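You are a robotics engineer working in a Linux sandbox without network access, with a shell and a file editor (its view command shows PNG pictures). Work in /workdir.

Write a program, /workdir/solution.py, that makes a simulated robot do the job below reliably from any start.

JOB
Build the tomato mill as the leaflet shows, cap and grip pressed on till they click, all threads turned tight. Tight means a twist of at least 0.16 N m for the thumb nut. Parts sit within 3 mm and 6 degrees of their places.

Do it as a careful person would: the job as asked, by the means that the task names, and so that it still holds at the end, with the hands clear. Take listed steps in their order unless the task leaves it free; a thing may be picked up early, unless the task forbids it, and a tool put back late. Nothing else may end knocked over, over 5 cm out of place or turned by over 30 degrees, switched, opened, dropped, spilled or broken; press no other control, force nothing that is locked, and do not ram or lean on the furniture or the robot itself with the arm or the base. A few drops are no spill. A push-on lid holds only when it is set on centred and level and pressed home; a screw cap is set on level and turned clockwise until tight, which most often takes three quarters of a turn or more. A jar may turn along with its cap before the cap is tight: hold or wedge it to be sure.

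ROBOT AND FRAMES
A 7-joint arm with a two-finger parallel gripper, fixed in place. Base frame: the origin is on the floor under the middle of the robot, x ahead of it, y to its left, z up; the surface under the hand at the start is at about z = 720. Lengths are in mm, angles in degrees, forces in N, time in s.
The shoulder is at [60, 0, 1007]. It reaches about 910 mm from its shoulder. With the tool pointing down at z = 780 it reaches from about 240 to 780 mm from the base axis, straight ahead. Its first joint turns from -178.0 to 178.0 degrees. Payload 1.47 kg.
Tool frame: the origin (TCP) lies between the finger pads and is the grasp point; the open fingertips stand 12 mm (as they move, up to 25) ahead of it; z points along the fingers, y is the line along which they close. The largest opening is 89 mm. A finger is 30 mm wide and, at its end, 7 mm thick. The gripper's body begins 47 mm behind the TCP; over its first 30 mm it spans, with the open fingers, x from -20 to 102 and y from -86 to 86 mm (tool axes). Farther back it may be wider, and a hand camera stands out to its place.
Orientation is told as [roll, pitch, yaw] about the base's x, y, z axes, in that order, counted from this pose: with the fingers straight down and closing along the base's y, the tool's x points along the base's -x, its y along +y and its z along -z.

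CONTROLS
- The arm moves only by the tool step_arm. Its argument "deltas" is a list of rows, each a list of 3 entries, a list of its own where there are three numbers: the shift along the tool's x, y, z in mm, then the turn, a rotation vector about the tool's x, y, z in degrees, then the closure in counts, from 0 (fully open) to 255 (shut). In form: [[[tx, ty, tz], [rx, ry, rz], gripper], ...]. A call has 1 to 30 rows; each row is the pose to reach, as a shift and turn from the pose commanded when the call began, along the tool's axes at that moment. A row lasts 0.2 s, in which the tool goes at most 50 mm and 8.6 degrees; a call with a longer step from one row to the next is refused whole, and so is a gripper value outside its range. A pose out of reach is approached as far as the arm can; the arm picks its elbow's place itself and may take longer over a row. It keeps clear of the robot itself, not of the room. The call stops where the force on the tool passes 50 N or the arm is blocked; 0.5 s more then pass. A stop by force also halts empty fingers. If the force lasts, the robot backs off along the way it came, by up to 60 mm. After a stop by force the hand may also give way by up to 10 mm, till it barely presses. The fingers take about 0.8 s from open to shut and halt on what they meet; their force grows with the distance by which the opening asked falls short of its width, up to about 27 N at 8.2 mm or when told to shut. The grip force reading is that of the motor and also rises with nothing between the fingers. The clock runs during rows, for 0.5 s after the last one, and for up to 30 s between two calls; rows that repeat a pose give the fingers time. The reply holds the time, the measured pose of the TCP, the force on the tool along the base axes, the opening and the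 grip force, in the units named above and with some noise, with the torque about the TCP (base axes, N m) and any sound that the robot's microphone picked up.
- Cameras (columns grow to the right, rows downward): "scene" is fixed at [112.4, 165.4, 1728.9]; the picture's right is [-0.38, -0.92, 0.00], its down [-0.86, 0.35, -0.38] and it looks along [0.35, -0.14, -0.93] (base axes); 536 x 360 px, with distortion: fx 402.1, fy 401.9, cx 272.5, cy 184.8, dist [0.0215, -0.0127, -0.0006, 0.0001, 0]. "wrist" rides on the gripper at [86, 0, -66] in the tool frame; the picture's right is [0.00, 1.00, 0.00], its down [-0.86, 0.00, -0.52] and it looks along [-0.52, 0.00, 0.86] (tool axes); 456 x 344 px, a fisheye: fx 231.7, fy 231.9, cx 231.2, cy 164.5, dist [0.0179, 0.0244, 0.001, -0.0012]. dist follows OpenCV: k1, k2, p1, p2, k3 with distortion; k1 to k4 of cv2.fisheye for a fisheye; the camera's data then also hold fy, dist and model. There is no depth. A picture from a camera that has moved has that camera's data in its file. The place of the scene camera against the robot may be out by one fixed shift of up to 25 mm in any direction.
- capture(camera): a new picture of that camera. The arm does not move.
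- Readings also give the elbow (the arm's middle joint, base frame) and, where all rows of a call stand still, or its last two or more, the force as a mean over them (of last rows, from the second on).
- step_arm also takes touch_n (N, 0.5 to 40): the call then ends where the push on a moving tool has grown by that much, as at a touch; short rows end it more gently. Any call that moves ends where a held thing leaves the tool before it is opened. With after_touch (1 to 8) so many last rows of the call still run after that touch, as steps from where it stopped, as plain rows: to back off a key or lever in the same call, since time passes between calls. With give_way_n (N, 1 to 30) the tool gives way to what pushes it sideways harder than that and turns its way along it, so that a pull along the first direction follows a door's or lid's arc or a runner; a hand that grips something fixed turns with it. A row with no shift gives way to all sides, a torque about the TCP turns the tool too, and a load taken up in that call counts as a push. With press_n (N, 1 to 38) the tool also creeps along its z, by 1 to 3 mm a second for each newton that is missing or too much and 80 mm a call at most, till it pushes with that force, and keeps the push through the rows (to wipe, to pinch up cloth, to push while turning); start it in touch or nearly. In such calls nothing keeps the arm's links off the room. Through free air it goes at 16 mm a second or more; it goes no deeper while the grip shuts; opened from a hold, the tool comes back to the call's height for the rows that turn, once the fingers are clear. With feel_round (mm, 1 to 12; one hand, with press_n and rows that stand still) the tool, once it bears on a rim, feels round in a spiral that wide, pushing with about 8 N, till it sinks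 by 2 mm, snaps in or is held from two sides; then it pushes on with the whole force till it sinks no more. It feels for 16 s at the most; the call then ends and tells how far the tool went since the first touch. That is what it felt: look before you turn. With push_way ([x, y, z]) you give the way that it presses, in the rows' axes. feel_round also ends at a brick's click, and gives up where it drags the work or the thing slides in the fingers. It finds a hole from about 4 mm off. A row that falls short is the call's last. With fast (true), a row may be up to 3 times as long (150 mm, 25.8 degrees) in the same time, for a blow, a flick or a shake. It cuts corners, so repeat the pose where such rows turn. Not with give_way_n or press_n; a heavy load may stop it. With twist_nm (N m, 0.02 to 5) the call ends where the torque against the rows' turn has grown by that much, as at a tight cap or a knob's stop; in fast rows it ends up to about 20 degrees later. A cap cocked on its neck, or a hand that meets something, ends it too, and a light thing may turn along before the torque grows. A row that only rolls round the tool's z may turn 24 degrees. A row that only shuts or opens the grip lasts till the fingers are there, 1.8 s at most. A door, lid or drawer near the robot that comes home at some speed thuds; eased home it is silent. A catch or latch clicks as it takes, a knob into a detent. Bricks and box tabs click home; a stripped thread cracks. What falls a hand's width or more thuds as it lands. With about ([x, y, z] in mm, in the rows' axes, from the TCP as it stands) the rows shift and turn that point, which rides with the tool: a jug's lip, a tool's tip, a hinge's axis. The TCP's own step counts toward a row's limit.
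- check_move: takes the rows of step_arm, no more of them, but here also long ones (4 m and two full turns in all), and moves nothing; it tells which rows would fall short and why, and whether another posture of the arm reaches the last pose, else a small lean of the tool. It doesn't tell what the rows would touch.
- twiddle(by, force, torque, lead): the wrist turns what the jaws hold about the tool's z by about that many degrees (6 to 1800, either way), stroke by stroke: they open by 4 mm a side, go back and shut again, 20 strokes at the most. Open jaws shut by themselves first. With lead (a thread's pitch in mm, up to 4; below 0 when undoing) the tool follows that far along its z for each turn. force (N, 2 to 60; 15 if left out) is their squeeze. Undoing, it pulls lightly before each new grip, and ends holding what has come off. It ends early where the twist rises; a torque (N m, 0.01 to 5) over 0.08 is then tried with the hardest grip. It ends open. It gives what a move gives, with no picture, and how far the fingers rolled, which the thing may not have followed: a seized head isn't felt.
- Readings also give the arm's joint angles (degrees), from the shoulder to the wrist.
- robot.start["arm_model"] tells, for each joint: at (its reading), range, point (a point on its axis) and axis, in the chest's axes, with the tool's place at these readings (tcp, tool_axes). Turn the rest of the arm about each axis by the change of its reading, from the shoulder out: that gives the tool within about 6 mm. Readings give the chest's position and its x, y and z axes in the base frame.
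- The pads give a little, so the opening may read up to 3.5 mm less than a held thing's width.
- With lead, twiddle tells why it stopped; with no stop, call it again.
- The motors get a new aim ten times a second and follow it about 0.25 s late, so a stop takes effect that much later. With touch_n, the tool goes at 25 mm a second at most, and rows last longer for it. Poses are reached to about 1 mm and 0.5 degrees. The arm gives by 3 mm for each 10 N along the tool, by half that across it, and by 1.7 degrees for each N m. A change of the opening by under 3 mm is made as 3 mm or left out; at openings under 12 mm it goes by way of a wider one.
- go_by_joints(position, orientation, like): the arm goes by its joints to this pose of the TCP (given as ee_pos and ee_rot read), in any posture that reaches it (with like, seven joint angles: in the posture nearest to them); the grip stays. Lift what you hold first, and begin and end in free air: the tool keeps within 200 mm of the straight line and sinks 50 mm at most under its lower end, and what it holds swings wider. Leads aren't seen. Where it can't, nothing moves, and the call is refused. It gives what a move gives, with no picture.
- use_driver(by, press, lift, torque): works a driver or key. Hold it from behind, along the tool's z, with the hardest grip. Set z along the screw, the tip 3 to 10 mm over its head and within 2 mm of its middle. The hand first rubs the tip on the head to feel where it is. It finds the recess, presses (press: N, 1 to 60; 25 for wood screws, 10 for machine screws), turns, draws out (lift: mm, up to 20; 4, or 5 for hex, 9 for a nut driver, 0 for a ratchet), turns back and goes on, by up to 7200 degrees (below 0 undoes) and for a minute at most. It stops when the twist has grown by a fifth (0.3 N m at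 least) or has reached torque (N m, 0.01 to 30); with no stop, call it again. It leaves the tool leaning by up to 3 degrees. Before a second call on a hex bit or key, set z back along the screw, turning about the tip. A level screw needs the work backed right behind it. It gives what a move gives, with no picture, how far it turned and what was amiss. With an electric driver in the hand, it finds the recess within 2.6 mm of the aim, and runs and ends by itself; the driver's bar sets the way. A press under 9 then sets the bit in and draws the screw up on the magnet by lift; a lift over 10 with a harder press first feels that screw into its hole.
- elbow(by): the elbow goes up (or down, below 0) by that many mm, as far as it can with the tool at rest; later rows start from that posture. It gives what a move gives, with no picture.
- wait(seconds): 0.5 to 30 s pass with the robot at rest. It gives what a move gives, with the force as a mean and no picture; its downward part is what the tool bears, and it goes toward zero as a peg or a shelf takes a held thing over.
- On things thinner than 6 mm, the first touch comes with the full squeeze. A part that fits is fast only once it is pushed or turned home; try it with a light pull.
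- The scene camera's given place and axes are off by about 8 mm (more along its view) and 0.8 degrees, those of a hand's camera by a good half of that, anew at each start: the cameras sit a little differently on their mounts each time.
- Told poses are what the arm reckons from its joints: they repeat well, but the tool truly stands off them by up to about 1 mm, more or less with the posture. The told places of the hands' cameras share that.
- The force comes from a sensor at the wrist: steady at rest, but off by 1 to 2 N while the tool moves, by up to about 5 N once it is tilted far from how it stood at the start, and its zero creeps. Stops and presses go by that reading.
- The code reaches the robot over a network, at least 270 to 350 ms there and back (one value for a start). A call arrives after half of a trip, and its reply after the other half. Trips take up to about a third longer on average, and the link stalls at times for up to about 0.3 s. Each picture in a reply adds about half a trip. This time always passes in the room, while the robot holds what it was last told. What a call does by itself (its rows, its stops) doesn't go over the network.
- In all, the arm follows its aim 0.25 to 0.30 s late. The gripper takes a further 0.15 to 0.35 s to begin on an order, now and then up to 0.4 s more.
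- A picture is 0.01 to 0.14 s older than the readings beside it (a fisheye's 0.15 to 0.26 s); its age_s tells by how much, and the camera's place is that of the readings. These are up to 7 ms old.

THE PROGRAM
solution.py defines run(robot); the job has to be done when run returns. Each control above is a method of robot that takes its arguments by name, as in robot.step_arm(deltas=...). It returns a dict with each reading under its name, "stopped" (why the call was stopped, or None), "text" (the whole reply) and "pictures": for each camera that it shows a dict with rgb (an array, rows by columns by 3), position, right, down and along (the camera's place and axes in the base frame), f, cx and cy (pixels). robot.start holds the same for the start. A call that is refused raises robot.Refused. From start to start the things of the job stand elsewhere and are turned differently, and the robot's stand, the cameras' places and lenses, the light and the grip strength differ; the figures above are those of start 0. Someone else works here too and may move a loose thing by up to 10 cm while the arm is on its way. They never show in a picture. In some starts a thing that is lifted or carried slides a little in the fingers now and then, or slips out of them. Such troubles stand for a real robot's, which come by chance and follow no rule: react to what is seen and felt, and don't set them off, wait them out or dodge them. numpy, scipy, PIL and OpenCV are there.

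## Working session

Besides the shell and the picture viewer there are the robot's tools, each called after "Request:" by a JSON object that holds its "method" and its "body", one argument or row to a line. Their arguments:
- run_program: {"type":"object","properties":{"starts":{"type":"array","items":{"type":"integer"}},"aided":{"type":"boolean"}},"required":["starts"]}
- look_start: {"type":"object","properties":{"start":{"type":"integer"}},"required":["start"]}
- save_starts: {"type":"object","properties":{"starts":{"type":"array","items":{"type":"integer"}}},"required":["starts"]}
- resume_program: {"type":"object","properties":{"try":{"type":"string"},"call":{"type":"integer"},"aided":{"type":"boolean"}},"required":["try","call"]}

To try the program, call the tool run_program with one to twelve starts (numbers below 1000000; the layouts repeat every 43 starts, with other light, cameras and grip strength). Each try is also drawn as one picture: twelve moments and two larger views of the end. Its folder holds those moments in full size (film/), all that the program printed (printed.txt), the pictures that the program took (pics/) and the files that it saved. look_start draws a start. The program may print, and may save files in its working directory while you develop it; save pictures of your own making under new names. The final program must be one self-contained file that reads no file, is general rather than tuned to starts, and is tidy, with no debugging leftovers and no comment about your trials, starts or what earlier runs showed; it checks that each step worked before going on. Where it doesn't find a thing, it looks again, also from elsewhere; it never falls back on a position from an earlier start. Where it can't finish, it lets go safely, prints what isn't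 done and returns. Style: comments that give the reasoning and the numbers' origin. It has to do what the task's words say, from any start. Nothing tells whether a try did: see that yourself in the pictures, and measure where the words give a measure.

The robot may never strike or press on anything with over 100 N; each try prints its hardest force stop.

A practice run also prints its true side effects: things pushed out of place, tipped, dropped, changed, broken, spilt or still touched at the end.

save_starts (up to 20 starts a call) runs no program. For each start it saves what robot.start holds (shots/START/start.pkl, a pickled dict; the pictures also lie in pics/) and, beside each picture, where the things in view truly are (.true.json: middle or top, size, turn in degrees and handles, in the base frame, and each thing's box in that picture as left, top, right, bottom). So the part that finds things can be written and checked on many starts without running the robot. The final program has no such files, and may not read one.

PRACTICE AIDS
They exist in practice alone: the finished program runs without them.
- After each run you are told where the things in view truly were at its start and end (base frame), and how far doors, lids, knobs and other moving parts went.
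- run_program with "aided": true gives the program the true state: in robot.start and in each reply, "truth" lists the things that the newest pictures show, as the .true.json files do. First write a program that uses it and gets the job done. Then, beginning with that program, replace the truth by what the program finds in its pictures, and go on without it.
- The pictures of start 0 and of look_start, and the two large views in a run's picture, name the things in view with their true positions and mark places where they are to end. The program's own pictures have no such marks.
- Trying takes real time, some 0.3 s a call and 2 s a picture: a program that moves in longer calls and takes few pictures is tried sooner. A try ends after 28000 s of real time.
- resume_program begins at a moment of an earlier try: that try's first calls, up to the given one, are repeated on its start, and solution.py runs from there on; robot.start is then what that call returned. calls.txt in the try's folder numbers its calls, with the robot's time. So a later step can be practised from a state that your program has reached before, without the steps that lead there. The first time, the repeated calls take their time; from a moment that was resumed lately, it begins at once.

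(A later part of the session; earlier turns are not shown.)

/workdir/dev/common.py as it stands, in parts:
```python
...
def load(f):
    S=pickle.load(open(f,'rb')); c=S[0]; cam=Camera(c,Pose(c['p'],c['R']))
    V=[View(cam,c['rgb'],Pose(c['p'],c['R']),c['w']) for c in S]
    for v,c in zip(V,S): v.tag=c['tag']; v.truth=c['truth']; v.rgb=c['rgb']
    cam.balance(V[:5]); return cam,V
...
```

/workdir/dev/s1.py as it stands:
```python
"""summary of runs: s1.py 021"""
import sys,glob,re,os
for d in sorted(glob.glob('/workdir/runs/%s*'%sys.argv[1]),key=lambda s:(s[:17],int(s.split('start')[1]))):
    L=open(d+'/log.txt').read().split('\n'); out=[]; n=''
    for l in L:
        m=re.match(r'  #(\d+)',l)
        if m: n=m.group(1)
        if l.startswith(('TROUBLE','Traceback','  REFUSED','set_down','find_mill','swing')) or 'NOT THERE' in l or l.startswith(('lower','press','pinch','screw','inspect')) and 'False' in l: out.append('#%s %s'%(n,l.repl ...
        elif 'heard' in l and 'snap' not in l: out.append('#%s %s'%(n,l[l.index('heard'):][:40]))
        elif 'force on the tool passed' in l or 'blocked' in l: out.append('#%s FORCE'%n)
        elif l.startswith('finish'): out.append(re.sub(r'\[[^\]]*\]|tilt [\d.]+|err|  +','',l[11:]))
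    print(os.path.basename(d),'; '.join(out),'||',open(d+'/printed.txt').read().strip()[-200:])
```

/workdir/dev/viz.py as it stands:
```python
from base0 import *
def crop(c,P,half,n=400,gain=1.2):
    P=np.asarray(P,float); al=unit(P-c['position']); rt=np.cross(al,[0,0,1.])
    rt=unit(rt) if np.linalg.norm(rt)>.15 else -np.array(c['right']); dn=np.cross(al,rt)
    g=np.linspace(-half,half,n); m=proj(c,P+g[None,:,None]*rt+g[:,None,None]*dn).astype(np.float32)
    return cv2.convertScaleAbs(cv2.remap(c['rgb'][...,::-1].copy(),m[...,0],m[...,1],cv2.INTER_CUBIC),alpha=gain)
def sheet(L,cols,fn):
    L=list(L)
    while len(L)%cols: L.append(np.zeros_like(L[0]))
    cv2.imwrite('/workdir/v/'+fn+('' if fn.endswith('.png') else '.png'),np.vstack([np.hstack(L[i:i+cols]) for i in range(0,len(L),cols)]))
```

Request:
{"method": "run_program", "body": {
  "starts": [4,5,22,36,39,1,27,33],
  "aided": true
}}

```text
start 4: the program ran to its end; ended at 2419 s after 801 calls; force stops 0; side effects: none; picture: runs/021_start4/film.png
truly, at the start (base frame, mm): mill stand middle [439.0, 49.0, 808.0], turned 85.0 degrees; catch bowl middle [536.0, 261.0, 755.0], turned -91.0 degrees; red hopper middle [371.0, 328.0, 762.0], turned -91.0 degrees; sieve disc middle [547.0, 407.0, 741.0], turned -91.0 degrees; mill paddle middle [412.0, -335.0, 792.0], turned 155.0 degrees; press weight middle [522.0, -276.0, 738.0], turned 180.0 degrees; orange sleeve middle [513.0, -77.0, 729.0], turned 3.0 degrees; orange sleeve middle [345.0, -76.0, 729.0], turned 8.0 degrees; bridge bar middle [320.0, -240.0, 735.0], turned -90.0 degrees; flanged bush middle [506.0, -203.0, 740.0], turned -122.0 degrees; mill crank middle [395.0, -204.0, 747.0], turned 163.0 degrees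; thumb nut middle [604.0, -174.0, 737.0], turned -62.0 degrees; thumb nut middle [536.0, -346.0, 737.0], turned 77.0 degrees; red cap middle [458.0, -248.0, 738.0], turned -77.0 degrees; wooden grip middle [440.0, -108.0, 741.0], turned -58.0 degrees; mill parts board middle [455.0, -240.0, 733.0], turned -90.0 degrees
truly, at the end (base frame, mm): mill stand middle [438.0, 49.0, 808.0], turned 85.0 degrees; catch bowl middle [438.0, 48.0, 757.0], turned -38.0 degrees; red hopper middle [438.0, 50.0, 820.0], turned -95.0 degrees; sieve disc middle [437.0, 50.0, 802.0], turned -113.0 degrees; mill paddle middle [437.0, 50.0, 856.0], turned -11.0 degrees; press weight middle [438.0, 50.0, 836.0], turned -69.0 degrees; orange sleeve middle [447.0, 141.0, 863.0], turned 2.0 degrees; orange sleeve middle [430.0, -42.0, 863.0], turned -73.0 degrees; bridge bar middle [439.0, 49.0, 878.0], turned 85.0 degrees; flanged bush middle [438.0, 50.0, 884.0], turned -59.0 degrees; mill crank middle [467.0, 44.0, 911.0], turned -11.0 degrees; thumb nut middle [447.0, 141.0, 890.0], turned -177.0 degrees; thumb nut middle [430.0, -42.0, 890.0], turned -60.0 degrees; red cap middle [438.0, 50.0, 919.0], turned 122.0 degrees; wooden grip middle [497.0, 38.0, 920.0], turned 80.0 degrees; mill leaflet middle [779.0, -174.0, 853.0], turned -93.0 degrees
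Not finished: the grip does not go home. Still to be fitted: grip.

start 5: the program ran to its end; ended at 1310 s after 404 calls; force stops 0; side effects: tm cap is still touched; picture: runs/021_start5/film.png
truly, at the start (base frame, mm): mill stand middle [413.0, -10.0, 808.0], turned 94.0 degrees; catch bowl middle [590.0, 214.0, 755.0], turned -13.0 degrees; red hopper middle [348.0, 251.0, 762.0], turned 128.0 degrees; sieve disc middle [545.0, 350.0, 741.0], turned -89.0 degrees; mill paddle middle [441.0, -391.0, 792.0], turned -92.0 degrees; press weight middle [472.0, -206.0, 738.0], turned -10.0 degrees; orange sleeve middle [551.0, -227.0, 740.0], turned -153.0 degrees; orange sleeve middle [364.0, -201.0, 740.0], turned -98.0 degrees; bridge bar middle [304.0, -306.0, 735.0], turned -92.0 degrees; flanged bush middle [543.0, -279.0, 740.0], turned -135.0 degrees; mill crank middle [398.0, -279.0, 747.0], turned 121.0 degrees; thumb nut middle [544.0, -168.0, 730.0], turned 56.0 degrees; thumb nut middle [519.0, -379.0, 737.0], turned -83.0 degrees; red cap middle [298.0, -151.0, 729.0], turned 170.0 degrees; wooden grip middle [365.0, -387.0, 741.0], turned -17.0 degrees; hopper board middle [446.0, 268.0, 725.0], turned -89.0 degrees
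truly, at the end (base frame, mm): mill stand middle [413.0, -10.0, 808.0], turned 94.0 degrees; catch bowl middle [412.0, -10.0, 757.0], turned 51.0 degrees; red hopper middle [413.0, -10.0, 820.0], turned 94.0 degrees; sieve disc middle [413.0, -10.0, 802.0], turned -116.0 degrees; mill paddle middle [413.0, -10.0, 856.0], turned 94.0 degrees; press weight middle [412.0, -10.0, 836.0], turned 20.0 degrees; orange sleeve middle [419.0, -102.0, 863.0], turned -70.0 degrees; bridge bar middle [413.0, -10.0, 878.0], turned -86.0 degrees; flanged bush middle [413.0, -10.0, 884.0], turned -102.0 degrees; mill crank middle [411.0, 20.0, 911.0], turned 94.0 degrees; thumb nut middle [406.0, 82.0, 890.0], turned -166.0 degrees; thumb nut middle [420.0, -102.0, 890.0], turned 131.0 degrees; red cap middle [299.0, -151.0, 820.0], turned 170.0 degrees; wooden grip middle [366.0, -385.0, 741.0], turned 62.0 degrees; mill parts board middle [439.0, -311.0, 733.0], turned -92.0 degrees
Not finished: it found no way there; nothing moved. Still to be fitted: cap, grip.

start 22: the program ran to its end; ended at 2375 s after 878 calls; force stops 0; side effects: none; picture: runs/021_start22/film.png
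truly, at the start (base frame, mm): mill stand middle [379.0, 415.0, 808.0], turned 36.0 degrees; catch bowl middle [301.0, 612.0, 755.0], turned -42.0 degrees; red hopper middle [140.0, 501.0, 762.0], turned 38.0 degrees; sieve disc middle [199.0, 717.0, 741.0], turned -42.0 degrees; mill paddle middle [652.0, 95.0, 793.0], turned -96.0 degrees; press weight middle [608.0, 233.0, 738.0], turned -45.0 degrees; orange sleeve middle [537.0, 257.0, 740.0], turned -20.0 degrees; orange sleeve middle [515.0, 161.0, 740.0], turned -132.0 degrees; bridge bar middle [502.0, 92.0, 735.0], turned -45.0 degrees; flanged bush middle [619.0, 383.0, 740.0], turned 46.0 degrees; mill crank middle [448.0, 227.0, 747.0], turned -11.0 degrees; thumb nut middle [556.0, 349.0, 732.0], turned -24.0 degrees; thumb nut middle [780.0, 219.0, 737.0], turned -36.0 degrees; red cap middle [367.0, 147.0, 728.0], turned -11.0 degrees; wooden grip middle [722.0, 184.0, 741.0], turned 10.0 degrees; mill parts board middle [598.0, 188.0, 733.0], turned -45.0 degrees
truly, at the end (base frame, mm): mill stand middle [379.0, 415.0, 808.0], turned 36.0 degrees; catch bowl middle [379.0, 416.0, 757.0], turned -54.0 degrees; red hopper middle [379.0, 415.0, 820.0], turned 36.0 degrees; sieve disc middle [380.0, 416.0, 802.0], turned 99.0 degrees; mill paddle middle [379.0, 416.0, 856.0], turned -145.0 degrees; press weight middle [380.0, 417.0, 836.0], turned 47.0 degrees; orange sleeve middle [305.0, 362.0, 863.0], turned 3.0 degrees; orange sleeve middle [454.0, 469.0, 863.0], turned -106.0 degrees; bridge bar middle [380.0, 416.0, 878.0], turned 36.0 degrees; flanged bush middle [379.0, 416.0, 884.0], turned 74.0 degrees; mill crank middle [355.0, 399.0, 911.0], turned -145.0 degrees; thumb nut middle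 [454.0, 469.0, 890.0], turned -44.0 degrees; thumb nut middle [305.0, 361.0, 890.0], turned 32.0 degrees; red cap middle [367.0, 147.0, 728.0], turned -11.0 degrees; wooden grip middle [722.0, 184.0, 741.0], turned 10.0 degrees; mill parts board middle [598.0, 188.0, 733.0], turned -45.0 degrees
Not finished: it found no way there; nothing moved. Still to be fitted: crank, cap, grip.

start 36: the program ran to its end; ended at 1270 s after 394 calls; force stops 0; side effects: tm crank is still touched; picture: runs/021_start36/film.png
truly, at the start (base frame, mm): mill stand middle [376.0, 320.0, 808.0], turned -136.0 degrees; catch bowl middle [336.0, 529.0, 752.0], turned 35.0 degrees; red hopper middle [90.0, 443.0, 762.0], turned 5.0 degrees; sieve disc middle [217.0, 727.0, 739.0], turned -138.0 degrees; mill paddle middle [591.0, 45.0, 792.0], turned -35.0 degrees; press weight middle [548.0, 172.0, 738.0], turned 127.0 degrees; orange sleeve middle [526.0, 290.0, 740.0], turned -50.0 degrees; orange sleeve middle [651.0, 181.0, 740.0], turned -141.0 degrees; bridge bar middle [511.0, -35.0, 732.0], turned 130.0 degrees; flanged bush middle [479.0, 233.0, 740.0], turned -43.0 degrees; mill crank middle [353.0, 86.0, 729.0], turned -57.0 degrees; thumb nut middle [713.0, 158.0, 737.0], turned -167.0 degrees; thumb nut middle [690.0, 231.0, 737.0], turned -170.0 degrees; red cap middle [448.0, 132.0, 738.0], turned -67.0 degrees; wooden grip middle [380.0, 208.0, 731.0], turned 134.0 degrees; mill parts board middle [562.0, 152.0, 733.0], turned -45.0 degrees
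truly, at the end (base frame, mm): mill stand middle [376.0, 320.0, 808.0], turned -136.0 degrees; catch bowl middle [375.0, 320.0, 757.0], turned -14.0 degrees; red hopper middle [376.0, 320.0, 820.0], turned -136.0 degrees; sieve disc middle [376.0, 319.0, 802.0], turned -122.0 degrees; mill paddle middle [376.0, 319.0, 856.0], turned -135.0 degrees; press weight middle [376.0, 318.0, 836.0], turned -163.0 degrees; orange sleeve middle [310.0, 256.0, 863.0], turned 20.0 degrees; bridge bar middle [376.0, 319.0, 878.0], turned -136.0 degrees; flanged bush middle [377.0, 319.0, 884.0], turned 2.0 degrees; mill crank middle [352.0, 86.0, 785.0], turned -57.0 degrees; thumb nut middle [310.0, 256.0, 890.0], turned 60.0 degrees; thumb nut middle [443.0, 383.0, 890.0], turned 56.0 degrees; red cap middle [448.0, 132.0, 738.0], turned -67.0 degrees; wooden grip middle [380.0, 208.0, 731.0], turned 134.0 degrees; mill parts board middle [562.0, 152.0, 733.0], turned -45.0 degrees
Not finished: it found no way there; nothing moved. Still to be fitted: crank, cap, grip.

start 39: the program ran to its end; ended at 1061 s after 369 calls; force stops 0; side effects: tm nut0 is still touched; picture: runs/021_start39/film.png
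truly, at the start (base frame, mm): mill stand middle [405.0, 404.0, 808.0], turned -51.0 degrees; catch bowl middle [303.0, 628.0, 755.0], turned -43.0 degrees; red hopper middle [144.0, 539.0, 762.0], turned -42.0 degrees; sieve disc middle [201.0, 722.0, 741.0], turned -42.0 degrees; mill paddle middle [658.0, 134.0, 792.0], turned -45.0 degrees; press weight middle [554.0, 219.0, 738.0], turned -33.0 degrees; orange sleeve middle [650.0, 238.0, 740.0], turned -101.0 degrees; orange sleeve middle [590.0, 173.0, 740.0], turned 131.0 degrees; bridge bar middle [502.0, 92.0, 735.0], turned -45.0 degrees; flanged bush middle [554.0, 320.0, 740.0], turned 108.0 degrees; mill crank middle [584.0, 95.0, 747.0], turned 120.0 degrees; thumb nut middle [465.0, 266.0, 734.0], turned -137.0 degrees; thumb nut middle [740.0, 180.0, 737.0], turned -21.0 degrees; red cap middle [617.0, 309.0, 738.0], turned -54.0 degrees; wooden grip middle [474.0, 183.0, 741.0], turned 49.0 degrees; hopper board middle [194.0, 595.0, 725.0], turned -42.0 degrees
truly, at the end (base frame, mm): mill stand middle [405.0, 404.0, 808.0], turned -51.0 degrees; catch bowl middle [404.0, 403.0, 757.0], turned 7.0 degrees; red hopper middle [405.0, 403.0, 820.0], turned -51.0 degrees; sieve disc middle [406.0, 404.0, 802.0], turned 41.0 degrees; mill paddle middle [406.0, 404.0, 856.0], turned -51.0 degrees; press weight middle [406.0, 403.0, 836.0], turned 13.0 degrees; bridge bar middle [406.0, 404.0, 878.0], turned 129.0 degrees; flanged bush middle [406.0, 404.0, 884.0], turned 133.0 degrees; mill crank middle [584.0, 95.0, 747.0], turned 120.0 degrees; thumb nut middle [278.0, 519.0, 956.0], turned -157.0 degrees; thumb nut middle [462.0, 332.0, 890.0], turned -176.0 degrees; red cap middle [617.0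, 309.0, 738.0], turned -54.0 degrees; wooden grip middle [476.0, 181.0, 741.0], turned -39.0 degrees; hopper board middle [194.0, 595.0, 725.0], turned -42.0 degrees
Not finished: it found no way there; nothing moved. Still to be fitted: nut, crank, cap, grip.

start 1: the program ran to its end; ended at 1505 s after 496 calls; force stops 0; side effects: none; picture: runs/021_start1/film.png
truly, at the start (base frame, mm): mill stand middle [485.0, 123.0, 808.0], turned -159.0 degrees; catch bowl middle [593.0, 307.0, 755.0], turned -175.0 degrees; red hopper middle [348.0, 380.0, 762.0], turned -64.0 degrees; sieve disc middle [535.0, 502.0, 741.0], turned -85.0 degrees; mill paddle middle [492.0, -232.0, 792.0], turned 69.0 degrees; press weight middle [495.0, -115.0, 738.0], turned -90.0 degrees; orange sleeve middle [585.0, -22.0, 740.0], turned 76.0 degrees; orange sleeve middle [456.0, -40.0, 740.0], turned -50.0 degrees; bridge bar middle [284.0, -175.0, 731.0], turned 88.0 degrees; flanged bush middle [442.0, -96.0, 740.0], turned 64.0 degrees; mill crank middle [347.0, -79.0, 747.0], turned 73.0 degrees; thumb nut middle [392.0, -225.0, 737.0], turned -164.0 degrees; thumb nut middle [589.0, -176.0, 737.0], turned -35.0 degrees; red cap middle [542.0, -84.0, 738.0], turned 77.0 degrees; wooden grip middle [576.0, -129.0, 741.0], turned 88.0 degrees; hopper board middle [442.0, 414.0, 725.0], turned -85.0 degrees
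truly, at the end (base frame, mm): mill stand middle [485.0, 123.0, 808.0], turned -159.0 degrees; red hopper middle [484.0, 123.0, 820.0], turned -159.0 degrees; sieve disc middle [486.0, 124.0, 802.0], turned -143.0 degrees; mill paddle middle [486.0, 123.0, 856.0], turned -161.0 degrees; press weight middle [486.0, 124.0, 836.0], turned -74.0 degrees; bridge bar middle [485.0, 123.0, 878.0], turned -159.0 degrees; flanged bush middle [486.0, 123.0, 884.0], turned 103.0 degrees; mill crank middle [459.0, 112.0, 911.0], turned -158.0 degrees; thumb nut middle [399.0, 90.0, 890.0], turned 43.0 degrees; thumb nut middle [570.0, 156.0, 890.0], turned -155.0 degrees; red cap middle [486.0, 123.0, 918.0], turned 107.0 degrees; wooden grip middle [431.0, 101.0, 922.0], turned -37.0 degrees; mill parts board middle [455.0, -140.0, 733.0], turned -90.0 degrees; mill leaflet middle [765.0, -13.0, 853.0], turned -83.0 degrees; hopper board middle [442.0, 414.0, 725.0], turned -85.0 degrees
The mill is built.

start 27: the program ran to its end; ended at 6 s after 3 calls; force stops 0; side effects: none; picture: runs/021_start27/film.png
truly, at the start (base frame, mm): mill stand middle [463.0, 58.0, 808.0], turned -91.0 degrees; catch bowl middle [548.0, 273.0, 755.0], turned -130.0 degrees; red hopper middle [377.0, 340.0, 762.0], turned -92.0 degrees; sieve disc middle [554.0, 414.0, 741.0], turned -92.0 degrees; mill paddle middle [397.0, -329.0, 792.0], turned 97.0 degrees; press weight middle [602.0, -100.0, 736.0], turned 7.0 degrees; orange sleeve middle [533.0, -285.0, 740.0], turned -39.0 degrees; orange sleeve middle [385.0, -93.0, 730.0], turned -60.0 degrees; bridge bar middle [297.0, -155.0, 735.0], turned -109.0 degrees; flanged bush middle [579.0, -253.0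, 740.0], turned -1.0 degrees; mill crank middle [395.0, -224.0, 747.0], turned -90.0 degrees; thumb nut middle [577.0, -158.0, 737.0], turned 86.0 degrees; thumb nut middle [580.0, -350.0, 737.0], turned 180.0 degrees; red cap middle [475.0, -318.0, 738.0], turned 76.0 degrees; wooden grip middle [578.0, -212.0, 741.0], turned 108.0 degrees; mill parts board middle [455.0, -240.0, 733.0], turned -90.0 degrees
truly, at the end (base frame, mm): mill stand middle [463.0, 58.0, 808.0], turned -91.0 degrees; catch bowl middle [548.0, 273.0, 755.0], turned -130.0 degrees; red hopper middle [377.0, 340.0, 762.0], turned -92.0 degrees; sieve disc middle [554.0, 414.0, 741.0], turned -92.0 degrees; mill paddle middle [397.0, -329.0, 792.0], turned 97.0 degrees; press weight middle [602.0, -100.0, 736.0], turned 7.0 degrees; orange sleeve middle [533.0, -285.0, 740.0], turned -39.0 degrees; orange sleeve middle [385.0, -93.0, 730.0], turned -60.0 degrees; bridge bar middle [297.0, -155.0, 735.0], turned -109.0 degrees; flanged bush middle [579.0, -253.0, 740.0], turned -1.0 degrees; mill crank middle [395.0, -224.0, 747.0], turned -90.0 degrees; thumb nut middle [577.0, -158.0, 737.0], turned 86.0 degrees; thumb nut middle [580.0, -350.0, 737.0], turned 180.0 degrees; red cap middle [475.0, -318.0, 738.0], turned 76.0 degrees; wooden grip middle [578.0, -212.0, 741.0], turned 108.0 degrees; mill parts board middle [455.0, -240.0, 733.0], turned -90.0 degrees
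Not finished: no clear way. Still to be fitted: bowl, hopper, sieve, paddle, weight, sleeve, sleeve, bar, bush, nut, nut, crank, cap, grip.

start 33: the program ran to its end; ended at 6 s after 3 calls; force stops 0; side effects: none; picture: runs/021_start33/film.png
truly, at the start (base frame, mm): mill stand middle [257.0, 394.0, 808.0], turned 67.0 degrees; catch bowl middle [251.0, 708.0, 752.0], turned -44.0 degrees; red hopper middle [23.0, 520.0, 762.0], turned 159.0 degrees; sieve disc middle [105.0, 748.0, 741.0], turned -46.0 degrees; mill paddle middle [551.0, 170.0, 792.0], turned -45.0 degrees; press weight middle [501.0, 242.0, 738.0], turned 82.0 degrees; orange sleeve middle [524.0, 306.0, 740.0], turned -83.0 degrees; orange sleeve middle [342.0, 279.0, 730.0], turned 118.0 degrees; bridge bar middle [396.0, 127.0, 735.0], turned -45.0 degrees; flanged bush middle [507.0, 80.0, 740.0], turned -83.0 degrees; mill crank middle [438.0, 192.0, 747.0], turned -45.0 degrees; thumb nut middle [578.0, 294.0, 737.0], turned 137.0 degrees; thumb nut middle [645.0, 246.0, 737.0], turned -134.0 degrees; red cap middle [479.0, 417.0, 729.0], turned 43.0 degrees; wooden grip middle [618.0, 207.0, 741.0], turned 170.0 degrees; mill parts board middle [491.0, 223.0, 733.0], turned -45.0 degrees
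truly, at the end (base frame, mm): mill stand middle [257.0, 394.0, 808.0], turned 67.0 degrees; catch bowl middle [251.0, 708.0, 752.0], turned -44.0 degrees; red hopper middle [23.0, 520.0, 762.0], turned 159.0 degrees; sieve disc middle [105.0, 748.0, 741.0], turned -46.0 degrees; mill paddle middle [551.0, 170.0, 792.0], turned -45.0 degrees; press weight middle [501.0, 242.0, 738.0], turned 82.0 degrees; orange sleeve middle [524.0, 306.0, 740.0], turned -83.0 degrees; orange sleeve middle [342.0, 279.0, 730.0], turned 118.0 degrees; bridge bar middle [396.0, 127.0, 735.0], turned -45.0 degrees; flanged bush middle [507.0, 80.0, 740.0], turned -83.0 degrees; mill crank middle [438.0, 192.0, 747.0], turned -45.0 degrees; thumb nut middle [578.0, 294.0, 737.0], turned 137.0 degrees; thumb nut middle [645.0, 246.0, 737.0], turned -134.0 degrees; red cap middle [479.0, 417.0, 729.0], turned 43.0 degrees; wooden grip middle [618.0, 207.0, 741.0], turned 170.0 degrees; mill parts board middle [491.0, 223.0, 733.0], turned -45.0 degrees
Not finished: no clear way. Still to be fitted: bowl, hopper, sieve, paddle, weight, sleeve, sleeve, bar, bush, nut, nut, crank, cap, grip.
```

```bash
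cd /workdir/dev; python s1.py 021
```

```text
021_start1 #273 the fingers did not close on the nut; #288 the fingers met something on their way to the nut; #428 set_down tilt 0; #463 swing -45.0; #489 swing 45.7; FINISHED call 494 t 1498 crank   yaw -157.9   true  yaw -158 | paddle   yaw -158.4   true  yaw -161 | stand yaw 21.3 (3.2s) || The mill is built.
021_start4 #181 set_down tilt 25; #231 set_down tilt 25; #474 swing 45.0; #504 pinch False; #511 heard: pop; #517 press grip False; #533 pinch False; #545 press grip False; #561 pinch False; #573 press grip False; #587 pinch False; #599 press grip False; #615 pinch False; #627 press grip False; #643 pinch False; #656 press grip False; #672 pinch False; #684 press grip False; #700 pinch False; #713 press grip False; #729 pinch False; #742 press grip False; #758 pinch False; #771 press grip False; #787 pinch False; #799 press grip False; #799 the grip does not go home || Not finished: the grip does not go home. Still to be fitted: grip.
021_start5 #237 locate bush [542.1 -279.4 740.5] tilt 0.0 yaw 167.0 err [57.1 -45.4 0.; #378   REFUSED go_by_joints it found no way there; nothing moved; #379   REFUSED go_by_joints it found no way there; nothing moved; #380   REFUSED go_by_joints it found no way there; nothing moved; #381   REFUSED go_by_joints it found no way there; nothing moved; #382   REFUSED go_by_joints it found no way there; nothing moved; #383   REFUSED go_by_joints it found no way there; nothing moved; #384   REFUSED go_by_joints it found no way there; nothing moved; #385   REFUSED go_by_joints it found no way there; nothing moved; #386   REFUSED go_by_joints it found no way there; nothing moved; #387   REFUSED go_by_joints it found no way there; nothing moved; #388   REFUSED go_by_joints it found no way there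; nothing moved; #389   REFUSED go_by_joints it found no way there; nothing moved; #390 it found no way there; nothing moved; #391   REFUSED go_by_joints it found no way there; nothing moved || Not finished: it found no way there; nothing moved. Still to be fitted: cap, grip.
021_start22 #277 set_down tilt 0; #325 set_down tilt 0; #379 inspect False off [0.3 0.2 2.9] sc 0.58 crank [355.4 400.2 913.2] tilt; #383 locate crank [355.4 400.2 913.2] tilt 4.0 yaw -145.1 err [0.4 1.2 2.2]; #403 locate crank [107.6 439.7 753.6] tilt 69.5 yaw 150.1 err [-247.4 40.7 ; #424 locate crank [9.6 585.7 756.6] tilt 48.6 yaw -156.3 err [-345.4 186.7 ; #433   REFUSED go_by_joints it found no way there; nothing moved; #450 locate crank [277.4 -262.3 741.8] tilt 11.5 yaw -173.1 err [-77.6 -661; #464 locate crank [61.1 481.1 741.2] tilt 5.0 yaw 137.4 err [-293.9 82.1 -1; #473   REFUSED go_by_joints it found no way there; nothing moved; #489 locate crank [184.4 754.9 740.0] tilt 102.4 yaw 46.1 err [-170.6 355.9; #506 locate crank [61.9 479.3 738.7] tilt 3.0 yaw 136.4 err [-293.1 80.3 -1; #515   REFUSED go_by_joints it found no way there; nothing moved; #532 locate crank [373.9 212.1 741.9] tilt 5.8 yaw -133.3 err [18.9 -186.9 ; #555 locate crank [15.5 588.1 760.1] tilt 49.7 yaw -152.1 err [-339.5 189.1; #564   REFUSED go_by_joints it found no way there; nothing moved; #581 locate crank [377.7 215.6 740.6] tilt 5.9 yaw -132.5 err [22.7 -183.4 ; #604 locate crank [27.1 588.9 772.5] tilt 53.0 yaw 106.9 err [-327.9 189.9 ; #613   REFUSED go_by_joints it found no way there; nothing moved; #630 locate crank [266.4 -264.5 741.7] tilt 10.1 yaw -176.4 err [-88.6 -663; #644 locate crank [69.8 473.9 741.8] tilt 8.4 yaw 136.3 err [-285.2 74.9 -1; #653   REFUSED go_by_joints it found no way there; nothing moved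; #681 locate crank [75.9 470.0 744.6] tilt 14.9 yaw 135.8 err [-279.1 71.0 -; #690   REFUSED go_by_joints it found no way there; nothing moved; #707 locate crank [226.2 -245.0 741.8] tilt 98.3 yaw 118.1 err [-128.8 -644; #721 locate crank [67.1 474.2 743.4] tilt 6.5 yaw 136.4 err [-287.9 75.2 -1; #730   REFUSED go_by_joints it found no way there; nothing moved; #747 locate crank [274.8 -266.7 744.3] tilt 18.0 yaw -5.5 err [-80.2 -665.7; #761 locate crank [66.6 476.7 741.6] tilt 8.0 yaw 136.6 err [-288.4 77.7 -1; #770   REFUSED go_by_joints it found no way there; nothing moved; #789 locate crank [34.8 496.0 734.9] tilt 70.1 yaw 137.2 err [-320.2 97.0 -; #806 locate crank [63.0 477.7 737.0] tilt 3.6 yaw 137.3 err [-292.0 78.7 -1; #815   REFUSED go_by_joints it found no way there; nothing moved; #834 locate crank [110.2 435.0 748.6] tilt 70.5 yaw -24.1 err [-244.8 36.0 ; #855 locate crank [16.0 590.3 759.1] tilt 50.5 yaw -148.2 err [-339.0 191.3; #864   REFUSED go_by_joints it found no way there; nothing moved; #865 it found no way there; nothing moved || Not finished: it found no way there; nothing moved. Still to be fitted: crank, cap, grip.
021_start27 #1 no clear way || Not finished: no clear way. Still to be fitted: bowl, hopper, sieve, paddle, weight, sleeve, sleeve, bar, bush, nut, nut, crank, cap, grip.
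021_start33 #1 no clear way || Not finished: no clear way. Still to be fitted: bowl, hopper, sieve, paddle, weight, sleeve, sleeve, bar, bush, nut, nut, crank, cap, grip.
021_start36 #83 the fingers met something on their way to the sieve; #344 locate crank [178.8 -164.2 743.5] tilt 10.4 yaw -125.4 err [-174.2 -25; #368   REFUSED go_by_joints it found no way there; nothing moved; #369   REFUSED go_by_joints it found no way there; nothing moved; #370   REFUSED go_by_joints it found no way there; nothing moved; #371   REFUSED go_by_joints it found no way there; nothing moved; #372   REFUSED go_by_joints it found no way there; nothing moved; #373   REFUSED go_by_joints it found no way there; nothing moved; #374   REFUSED go_by_joints it found no way there; nothing moved; #375   REFUSED go_by_joints it found no way there; nothing moved; #376   REFUSED go_by_joints it found no way there; nothing moved; #377   REFUSED go_by_joints it found no way there; nothing moved; #378   REFUSED go_by_joints it found no way there; nothing moved; #379   REFUSED go_by_joints it found no way there; nothing moved; #380 it found no way there; nothing moved; #381   REFUSED go_by_joints it found no way there; nothing moved || Not finished: it found no way there; nothing moved. Still to be fitted: crank, cap, grip.
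021_start39 #44 inspect False off [2.2 1.3 1.4] sc 0.49 bowl [407.9 404.9 757.9] tilt ; #343   REFUSED go_by_joints it found no way there; nothing moved; #344   REFUSED go_by_joints it found no way there; nothing moved; #345   REFUSED go_by_joints it found no way there; nothing moved; #346   REFUSED go_by_joints it found no way there; nothing moved; #347   REFUSED go_by_joints it found no way there; nothing moved; #348   REFUSED go_by_joints it found no way there; nothing moved; #349   REFUSED go_by_joints it found no way there; nothing moved; #350   REFUSED go_by_joints it found no way there; nothing moved; #351   REFUSED go_by_joints it found no way there; nothing moved; #352   REFUSED go_by_joints it found no way there; nothing moved; #353   REFUSED go_by_joints it found no way there; nothing moved; #354   REFUSED go_by_joints it found no way there; nothing moved; #355 it found no way there; nothing moved; #356   REFUSED go_by_joints it found no way there; nothing moved || Not finished: it found no way there; nothing moved. Still to be fitted: nut, crank, cap, grip.
```

```bash
cd /workdir/runs; for s in 5 36 39; do echo == $s; grep -m1 -B7 -A2 REFUSED 021_start$s/log.txt | cut -c1-170; done; echo; head -5 021_start27/log.txt | cut -c1-150; cd ../dev; python - <<'E'
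from common import *
for n in (27,33,0,1,2,3,4,5,6,7,8,9,10,11,12):
    s=pickle.load(open('../shots/%d/start.pkl'%n,'rb')); print(n,s['ee_pos'],s['ee_rot'],s['joint angles'])
E
```

```text
== 5
  #372 1249s step3  p [299.7 -147.7 800.0] F [-0.8 0.3 0.1] T [-0.05 -0.12 -0.01] w 34.1  
  #373 picture 101
  #374 1251s step1  p [299.5 -146.0 779.9] F [-0.5 0.3 -0.6] T [-0.03 -0.07 0.00] w 34.1  
  #375 1254s step12 {'touch_n': 5} p [299.8 -143.5 750.1] F [-0.5 -0.1 -0.3] T [0.03 -0.08 -0.01] w 34.1  
  #376 1256s step1  p [299.7 -143.4 750.0] F [-0.6 0.1 -0.5] T [0.01 -0.09 -0.01] w 18.7  
  #377 1258s step5  p [299.3 -143.6 795.3] F [-0.5 0.2 -0.4] T [-0.02 -0.07 -0.01] w 18.7  
  #378 1260s step2  p [299.8 -143.7 840.4] F [-0.6 0.2 -0.1] T [-0.01 -0.08 0.00] w 18.7  
  REFUSED go_by_joints it found no way there; nothing moved
  #379 1262s wait {'seconds': 0.5} p [300.0 -143.7 840.4] F [-0.8 0.0 -0.3] T [0.01 -0.11 -0.01] w 18.7  
  REFUSED go_by_joints it found no way there; nothing moved
== 36
  #362 1220s go_b  p [352.3 79.9 793.7] F [-1.1 -0.9 -0.7] T [0.17 -0.16 -0.02] w 88.8  
  #363 picture 101
  #364 1222s step1  p [352.1 81.9 773.9] F [-1.3 -1.0 -0.6] T [0.17 -0.18 -0.02] w 88.8  
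  #365 1226s step13 {'touch_n': 5} p [352.3 84.7 743.9] F [-1.3 -1.2 -0.7] T [0.21 -0.19 -0.02] w 88.8  
  #366 1228s step1  p [352.0 85.2 744.3] F [-1.5 -1.3 -0.7] T [0.22 -0.22 -0.02] w 78.4  
  #367 1230s step5  p [351.8 84.6 789.1] F [-1.4 -1.3 -1.2] T [0.22 -0.20 -0.02] w 78.4  
  #368 1232s step1  p [351.5 84.6 800.1] F [-1.5 -1.3 -0.9] T [0.21 -0.22 -0.03] w 78.4  
  REFUSED go_by_joints it found no way there; nothing moved
  #369 1234s wait {'seconds': 0.5} p [351.6 84.5 799.9] F [-1.7 -0.7 -1.2] T [0.14 -0.24 -0.03] w 78.4  
  REFUSED go_by_joints it found no way there; nothing moved
== 39
  #337 1004s step1  p [460.6 252.6 784.9] F [0.0 -0.4 0.2] T [0.04 -0.01 -0.02] w 42.8  
  #338 1007s step13 {'touch_n': 5} p [460.7 264.0 756.3] F [0.1 -0.4 0.0] T [0.07 0.02 -0.01] w 42.8  
  #339 1009s step1  p [460.8 264.0 756.6] F [0.1 -0.5 0.5] T [0.05 0.00 -0.01] w 28.0  
  #340 1011s step5  p [460.9 263.4 801.5] F [0.0 -0.3 -0.6] T [0.05 0.00 -0.02] w 28.0  
  #341 1016s step5  p [461.0 263.5 1000.7] F [-0.1 0.0 -0.7] T [0.01 -0.01 -0.02] w 28.0  
  #342 1018s go_b  p [389.9 433.7 984.2] F [-0.4 0.0 -0.5] T [0.02 -0.02 -0.05] w 28.0  
  #343 1020s go_b  p [272.3 509.7 977.2] F [-0.2 -0.3 -0.3] T [0.02 0.01 -0.06] w 28.0  
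  REFUSED go_by_joints it found no way there; nothing moved
  #344 1022s wait {'seconds': 0.5} p [272.4 509.8 977.3] F [0.0 0.0 -0.2] T [-0.01 0.04 -0.04] w 28.0  
  REFUSED go_by_joints it found no way there; nothing moved

  #1 1s step2  p [457.0 -75.5 1060.1] F [0.2 -0.5 0.0] T [0.08 0.03 0.00] w 88.9  
TROUBLE no clear way
  #2 3s wait {'seconds': 0.5} p [457.0 -75.6 1060.3] F [0.1 -0.6 0.0] T [0.09 0.02 0.00] w 88.9  
  #3 6s step2 {'touch_n': 10} p [501.7 -84.0 1060.0] F [-0.1 0.0 0.0] T [-0.01 -0.02 0.00] w 88.9  
27 [457.1, -75.8, 980.1] [0.0, -0.1, 0.0] [-99.3, -53.4, 66.2, 124.5, 47.5, 85.9, 129.7]
33 [476.4, 39.5, 1003.9] [0.0, 0.0, 0.0] [87.9, -37.9, -66.0, 120.4, -34.9, 79.4, -145.4]
0 [286.5, -343.9, 989.4] [-0.1, 0.0, 0.1] [-54.6, -11.8, -1.8, 125.8, -0.5, 66.0, 123.6]
1 [447.9, 290.9, 1019.0] [0.1, 0.0, -0.1] [33.0, 1.3, 3.9, 106.8, 0.0, 71.8, -143.0]
2 [500.3, -186.4, 985.0] [0.0, 0.0, -0.1] [-15.6, 1.0, -7.4, 112.8, 0.1, 66.2, 157.0]
3 [461.2, 269.2, 1026.6] [0.0, 0.0, -0.1] [30.8, 0.9, 3.1, 106.1, -0.1, 73.0, -146.0]
4 [408.9, -151.2, 1074.5] [0.0, 0.0, -0.1] [-29.8, -19.2, 5.3, 118.5, 1.8, 80.6, 155.0]
5 [327.9, 153.8, 1071.5] [-0.1, 0.0, -0.1] [59.2, -36.1, -20.8, 129.4, -12.2, 85.1, -136.7]
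6 [459.8, -54.3, 996.1] [0.0, 0.0, 0.0] [-95.4, -51.5, 64.6, 122.8, 45.1, 86.9, 134.1]
7 [439.2, -7.6, 1030.7] [0.0, 0.0, 0.0] [78.7, -47.9, -56.8, 122.9, -38.4, 88.7, -145.9]
8 [76.3, 448.3, 1068.4] [0.0, -0.1, 0.1] [86.9, -6.0, 1.0, 106.9, 0.0, 79.1, -92.2]
9 [150.7, 341.4, 1055.8] [0.1, -0.2, 0.1] [75.8, -24.7, -0.5, 126.3, -0.4, 78.2, -104.6]
10 [474.5, -33.3, 1036.6] [-0.1, 0.0, -0.1] [81.3, -42.4, -63.6, 115.8, -37.3, 87.1, -152.5]
11 [382.4, 140.7, 1076.8] [0.0, 0.0, 0.0] [70.6, -31.9, -35.0, 122.0, -17.7, 85.2, -138.6]
12 [370.9, 338.3, 986.9] [0.1, -0.1, 0.0] [46.6, -2.8, 0.8, 116.8, 0.1, 65.8, -132.6]
```

```bash
cd /workdir/runs; awk '/=== crank/,/#520 /' 021_start4/log.txt | grep -v 'picture\|go_b\|see_mill' | cut -c1-175 | sed -n '14,200p'
```

```text
   sunk to 2.5
lower cap True left [0.9 -0.1 2.5] (0.0s)
  #413 1370s step1  p [439.9 49.8 938.8] F [0.4 0.1 -0.1] T [0.00 0.07 -0.01] w 28.1  
  #414 1372s step5  p [439.8 49.9 959.4] F [0.1 -0.2 -0.3] T [0.04 0.03 -0.01] w 28.1  
  #415 1373s step1  p [439.6 49.6 989.1] F [0.3 -0.3 -0.1] T [0.05 0.04 -0.01] w 28.1  
  #416 1375s step1  p [439.6 49.7 988.5] F [0.0 -0.1 -0.1] T [0.01 0.01 -0.02] w 88.8  
inspect True off [0.1 -0.0 2.3] sc 0.70 cap [439.3 49.6 919.4] tilt 0.0 yaw -110.1 err [0.3 -0.4 0.4] true tilt 0 yaw 24 (1.8s)
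  #421 1386s step1  p [439.1 49.6 982.9] F [0.2 -0.1 -0.1] T [0.01 0.04 -0.01] w 0.0  
  #423 1393s step16 {'touch_n': 2} p [439.8 49.5 951.1] F [0.2 0.2 1.0] T [-0.03 0.06 -0.01] w 0.0 STOP stopped in row 15: touch 
  #424 1395s step8 {'press_n': 10} p [441.1 49.8 950.1] F [-1.9 -0.7 10.3] T [-0.02 0.14 -0.01] w 0.0  heard: snap
  #425 1398s step10 {'press_n': 1.5} p [439.5 49.7 949.9] F [0.3 0.0 2.6] T [0.02 0.09 -0.02] w 0.0  
  #426 1401s step7  p [439.0 50.0 981.0] F [1.3 0.2 0.3] T [0.01 0.18 -0.02] w 0.0  
press cap True (1.1s)
  #427 1403s step1  p [439.1 50.1 981.1] F [0.5 0.1 -0.2] T [-0.01 0.08 -0.02] w 88.4  
inspect True off [-0.3 -0.0 1.3] sc 0.70 cap [438.8 49.8 918.4] tilt 0.0 yaw -110.2 err [-0.2 -0.2 0.4] true tilt 0 yaw 24 (1.8s)
do === cap call 431 mark 13 t 1410 (13.1s)
  #433 1417s step2  p [459.7 -112.4 810.5] F [0.3 -0.1 -0.1] T [0.02 0.06 -0.02] w 88.4  
  #435 1420s step3  p [459.7 -112.4 919.8] F [0.2 -0.1 -0.1] T [0.03 0.04 -0.02] w 88.4  
  #437 1426s step3  p [460.0 -112.9 810.4] F [0.4 0.2 -0.1] T [-0.02 0.07 0.00] w 88.4  
locate grip [440.2 -108.3 741.2] tilt 87.5 yaw -152.6 err [0.2 -0.3 0.2] true tilt 88 yaw -58 sc [0.49 0.49] (5.0s)
plan lean -30 cost 5.3 tool [-21.6 0.0 37.9] open 30 goal [433.5 -10.1 901.3] tilt 4 (2.1s)
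  #439 1435s step1  p [459.6 -112.9 810.2] F [0.2 0.2 -0.2] T [-0.01 0.05 -0.01] w 30.0  
  #440 1437s step1  p [459.3 -112.2 839.3] F [-0.2 0.1 0.3] T [-0.01 -0.02 0.00] w 30.0  
  #443 1442s step2  p [391.2 -145.3 788.3] F [0.6 -0.1 0.1] T [0.01 0.06 0.04] w 30.0  
  #445 1445s step1  p [404.9 -135.5 777.9] F [0.4 -0.4 -0.2] T [0.05 0.03 0.05] w 30.0  
  #446 1448s step13 {'touch_n': 5} p [425.8 -121.8 762.6] F [0.5 -0.3 0.0] T [0.02 0.05 0.04] w 30.0  
  #447 1450s step1  p [425.7 -121.8 762.7] F [0.6 -0.3 0.3] T [0.04 0.06 0.07] w 22.0  
  #448 1452s step5  p [425.6 -121.5 807.3] F [0.8 -0.2 -0.4] T [0.04 0.04 0.06] w 22.0  
  #449 1456s step6  p [425.9 -121.2 1040.5] F [0.2 -0.3 0.1] T [0.03 0.04 0.02] w 22.0  
  #452 1461s step2  p [444.5 7.7 993.1] F [0.1 0.0 -0.3] T [0.00 0.04 -0.03] w 22.0  
see_in_hand d [0.02 -0.23 0.03] rot [0.0 -0.0 -0.0] sc 0.80 grip [433.9 -11.5 973.5] tilt 3.6 yaw -115.2 err [-0.1 -0.5 0.5] true tilt 5 yaw 65 (0.6s)
see_in_hand d [-0.00 -0.26 -0.01] rot [0.0 -0.0 -0.0] sc 0.79 grip [433.2 -15.1 974.0] tilt 3.5 yaw 174.7 err [0.2 -0.1 2.0] true tilt 5 yaw -5 (0.7s)
see_guide sc 0.50 crank [436.8 20.3 912.5] tilt 2.6 yaw -95.3 err [0.8 0.3 1.5] true tilt 3 yaw -95 (0.1s)
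  #456 1471s step1  p [455.3 -15.8 971.3] F [0.2 -0.1 0.2] T [0.02 0.02 -0.02] w 22.0  
  #457 1476s step21 {'touch_n': 6, 'give_way_n': 1.5} p [456.3 -15.3 941.2] F [0.1 -0.4 2.4] T [0.03 0.11 -0.01] w 22.0 STOP stopped in row 21: touch 
   sunk to 0.0
lower grip True left [0.8 -0.9 -0.0] (0.0s)
  #458 1478s step1  p [456.1 -15.4 940.0] F [-0.1 -0.1 0.0] T [0.02 0.00 -0.02] w 30.8  
  #459 1479s step4  p [466.0 -16.7 957.6] F [-0.1 -0.1 -0.1] T [0.03 0.02 -0.03] w 30.8  
  #460 1481s step1  p [481.1 -19.6 983.6] F [0.1 0.0 -0.3] T [0.00 0.05 -0.01] w 30.8  
  #461 1483s step1  p [481.0 -19.4 983.6] F [0.1 -0.1 -0.3] T [0.02 0.05 -0.02] w 88.4  
see_guide sc 0.43 crank [436.8 20.2 912.0] tilt 3.4 yaw -94.6 err [-0.2 0.2 1.0] true tilt 3 yaw -95 (0.1s)
inspect True off [0.2 1.7 3.5] sc 0.45 grip [434.4 -9.6 924.1] tilt 3.4 yaw 175.4 err [0.4 -0.6 1.1] true tilt 3 yaw -6 (2.5s)
  #466 1498s step1  p [433.9 -11.8 994.1] F [0.1 0.3 -0.2] T [-0.04 0.03 -0.02] w 36.9  
  #468 1501s step1  p [434.3 -12.5 967.4] F [0.4 -0.1 0.2] T [0.02 0.07 -0.01] w 36.9  
  #469 1505s step13 {'touch_n': 5} p [434.0 -11.3 936.8] F [0.2 -0.2 0.3] T [0.03 0.05 -0.01] w 36.9  
  #470 1507s step1  p [434.0 -11.3 937.1] F [0.2 0.1 0.3] T [0.02 0.06 -0.01] w 21.6  
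  #471 1514s step30 {'touch_n': 10} p [481.4 6.4 937.4] F [0.2 -1.1 0.8] T [0.09 0.06 -0.02] w 21.6  
  #472 1515s step1  p [481.3 6.4 937.3] F [0.2 -0.7 0.1] T [0.10 0.05 -0.02] w 30.4  
  #473 1517s step4  p [482.0 5.7 957.9] F [0.1 -0.2 -0.3] T [0.04 0.03 -0.02] w 30.4  
  #474 1519s step1  p [483.4 4.3 987.2] F [0.2 -0.3 -0.1] T [0.06 0.04 -0.01] w 30.4  
swing 45.0 (1.1s)
  #475 1521s step1  p [483.4 4.2 987.2] F [0.3 -0.2 -0.2] T [0.04 0.06 -0.01] w 64.3  
  #476 1526s step2  p [483.2 4.6 1039.7] F [0.4 0.1 0.3] T [0.00 0.08 -0.01] w 64.3  
  #479 1531s step4  p [505.3 -53.5 918.9] F [0.4 -0.2 0.6] T [-0.08 -0.03 0.01] w 64.3  
  #480 1536s step21 {'touch_n': 4} p [483.5 -8.1 919.4] F [0.0 -0.1 0.4] T [-0.04 -0.01 -0.03] w 64.3  
  #481 1542s step1  p [483.7 -8.2 918.8] F [-0.2 -0.3 -0.3] T [-0.03 -0.01 -0.08] w 48.4  heard: snap
  #482 1544s wait {'seconds': 1} p [483.7 -8.2 918.8] F [0.0 -0.3 -0.3] T [-0.02 -0.01 -0.05] w 48.4  
  #483 1545s step1  p [483.7 -8.3 919.5] F [0.3 -0.3 0.0] T [0.01 0.01 0.00] w 64.0  
  #484 1548s step11  p [505.3 -53.6 919.1] F [0.3 -0.6 0.9] T [-0.11 -0.04 -0.02] w 64.0  
  #485 1550s step3  p [505.6 -53.1 1020.0] F [0.4 -0.5 0.4] T [-0.04 0.00 0.01] w 64.0  
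pinch True (7.0s)
  #486 1552s step1  p [505.7 -53.3 1019.8] F [0.4 -0.4 0.4] T [-0.04 -0.01 0.00] w 88.8  
  #487 1556s step1  p [505.4 -52.9 1040.3] F [0.3 -0.9 0.1] T [-0.01 0.01 -0.03] w 88.8  
  #490 1560s step2  p [479.0 3.2 992.2] F [0.1 -0.3 -0.2] T [0.05 0.05 -0.02] w 88.8  
see_guide sc 0.43 crank [458.3 27.0 911.6] tilt 4.0 yaw -49.4 err [0.3 0.0 0.6] true tilt 3 yaw -49 (0.1s)
inspect True off [-1.2 1.7 2.8] sc 0.43 grip [477.7 4.7 922.8] tilt 4.0 yaw -139.4 err [-0.3 -0.3 0.8] true tilt 3 yaw 37 (4.6s)
  #494 1572s step1  p [479.2 3.3 992.6] F [0.1 -0.1 0.0] T [0.03 0.04 -0.02] w 64.0  
  #495 1577s step2  p [478.4 3.3 1040.4] F [0.4 0.0 -0.1] T [0.01 0.08 -0.01] w 64.0  
  #498 1584s step4  p [505.7 -53.0 919.2] F [0.1 -0.3 1.0] T [-0.12 -0.06 -0.04] w 64.0  
  #499 1589s step21 {'touch_n': 4} p [484.4 -7.3 919.1] F [0.2 -0.6 0.5] T [-0.06 -0.01 -0.03] w 64.0  
  #500 1595s step1  p [484.5 -7.5 919.1] F [0.4 -0.8 0.5] T [-0.06 -0.01 -0.03] w 48.0  
  #501 1596s wait {'seconds': 1} p [484.5 -7.5 919.1] F [0.3 -0.8 0.3] T [-0.04 0.00 -0.04] w 48.0  
  #502 1598s step1  p [484.5 -7.5 919.1] F [0.2 -0.6 0.4] T [-0.04 0.00 -0.04] w 64.0  
  #503 1601s step11  p [505.7 -52.8 918.6] F [0.3 -0.2 0.3] T [-0.04 -0.01 0.01] w 64.0  
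  #504 1603s step3  p [505.5 -53.4 1020.6] F [0.0 -0.5 0.1] T [0.00 0.01 -0.05] w 64.0  
pinch False (7.2s)
  #505 1606s step1  p [505.7 -53.2 1020.1] F [0.2 -0.7 0.4] T [-0.03 -0.01 -0.04] w 0.0  
  #506 1610s step1  p [505.4 -53.0 1039.8] F [0.2 -0.3 0.3] T [-0.03 0.00 -0.01] w 0.0  
  #509 1615s step2  p [480.5 1.5 980.9] F [0.0 -0.1 0.2] T [0.03 0.01 -0.02] w 0.0  
  #510 1619s step16 {'touch_n': 2} p [479.8 2.2 964.9] F [0.3 -0.8 1.0] T [0.07 0.04 -0.02] w 0.0 STOP stopped in row 16: touch 
  #511 1622s step8 {'press_n': 10} p [481.5 1.1 960.6] F [1.5 -3.5 8.5] T [0.03 0.04 0.00] w 0.0  heard: pop
  #512 1624s step8 {'press_n': 14} p [482.7 1.1 958.7] F [3.1 -4.5 14.0] T [-0.02 0.17 0.00] w 0.0  
  #513 1627s step8 {'press_n': 18} p [482.8 2.6 955.9] F [0.8 -2.0 17.7] T [-0.04 0.08 -0.01] w 0.0  
  #514 1630s step8 {'press_n': 24} p [483.3 3.6 954.6] F [-0.3 -0.1 24.1] T [0.06 0.08 -0.01] w 0.0  
  #515 1632s step8 {'press_n': 30} p [484.1 4.4 953.7] F [-0.5 0.7 29.9] T [0.08 -0.02 0.01] w 0.0  
  #516 1635s step10 {'press_n': 1.5} p [480.3 3.2 959.9] F [0.3 0.0 2.4] T [0.07 0.01 -0.02] w 0.0  
  #517 1638s step8  p [480.1 0.5 995.0] F [0.3 -0.1 0.0] T [0.04 0.06 -0.01] w 0.0  
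press grip False (4.2s)
  #518 1640s step1  p [480.2 0.5 995.0] F [0.4 -0.2 0.1] T [0.04 0.07 -0.01] w 88.8  
```

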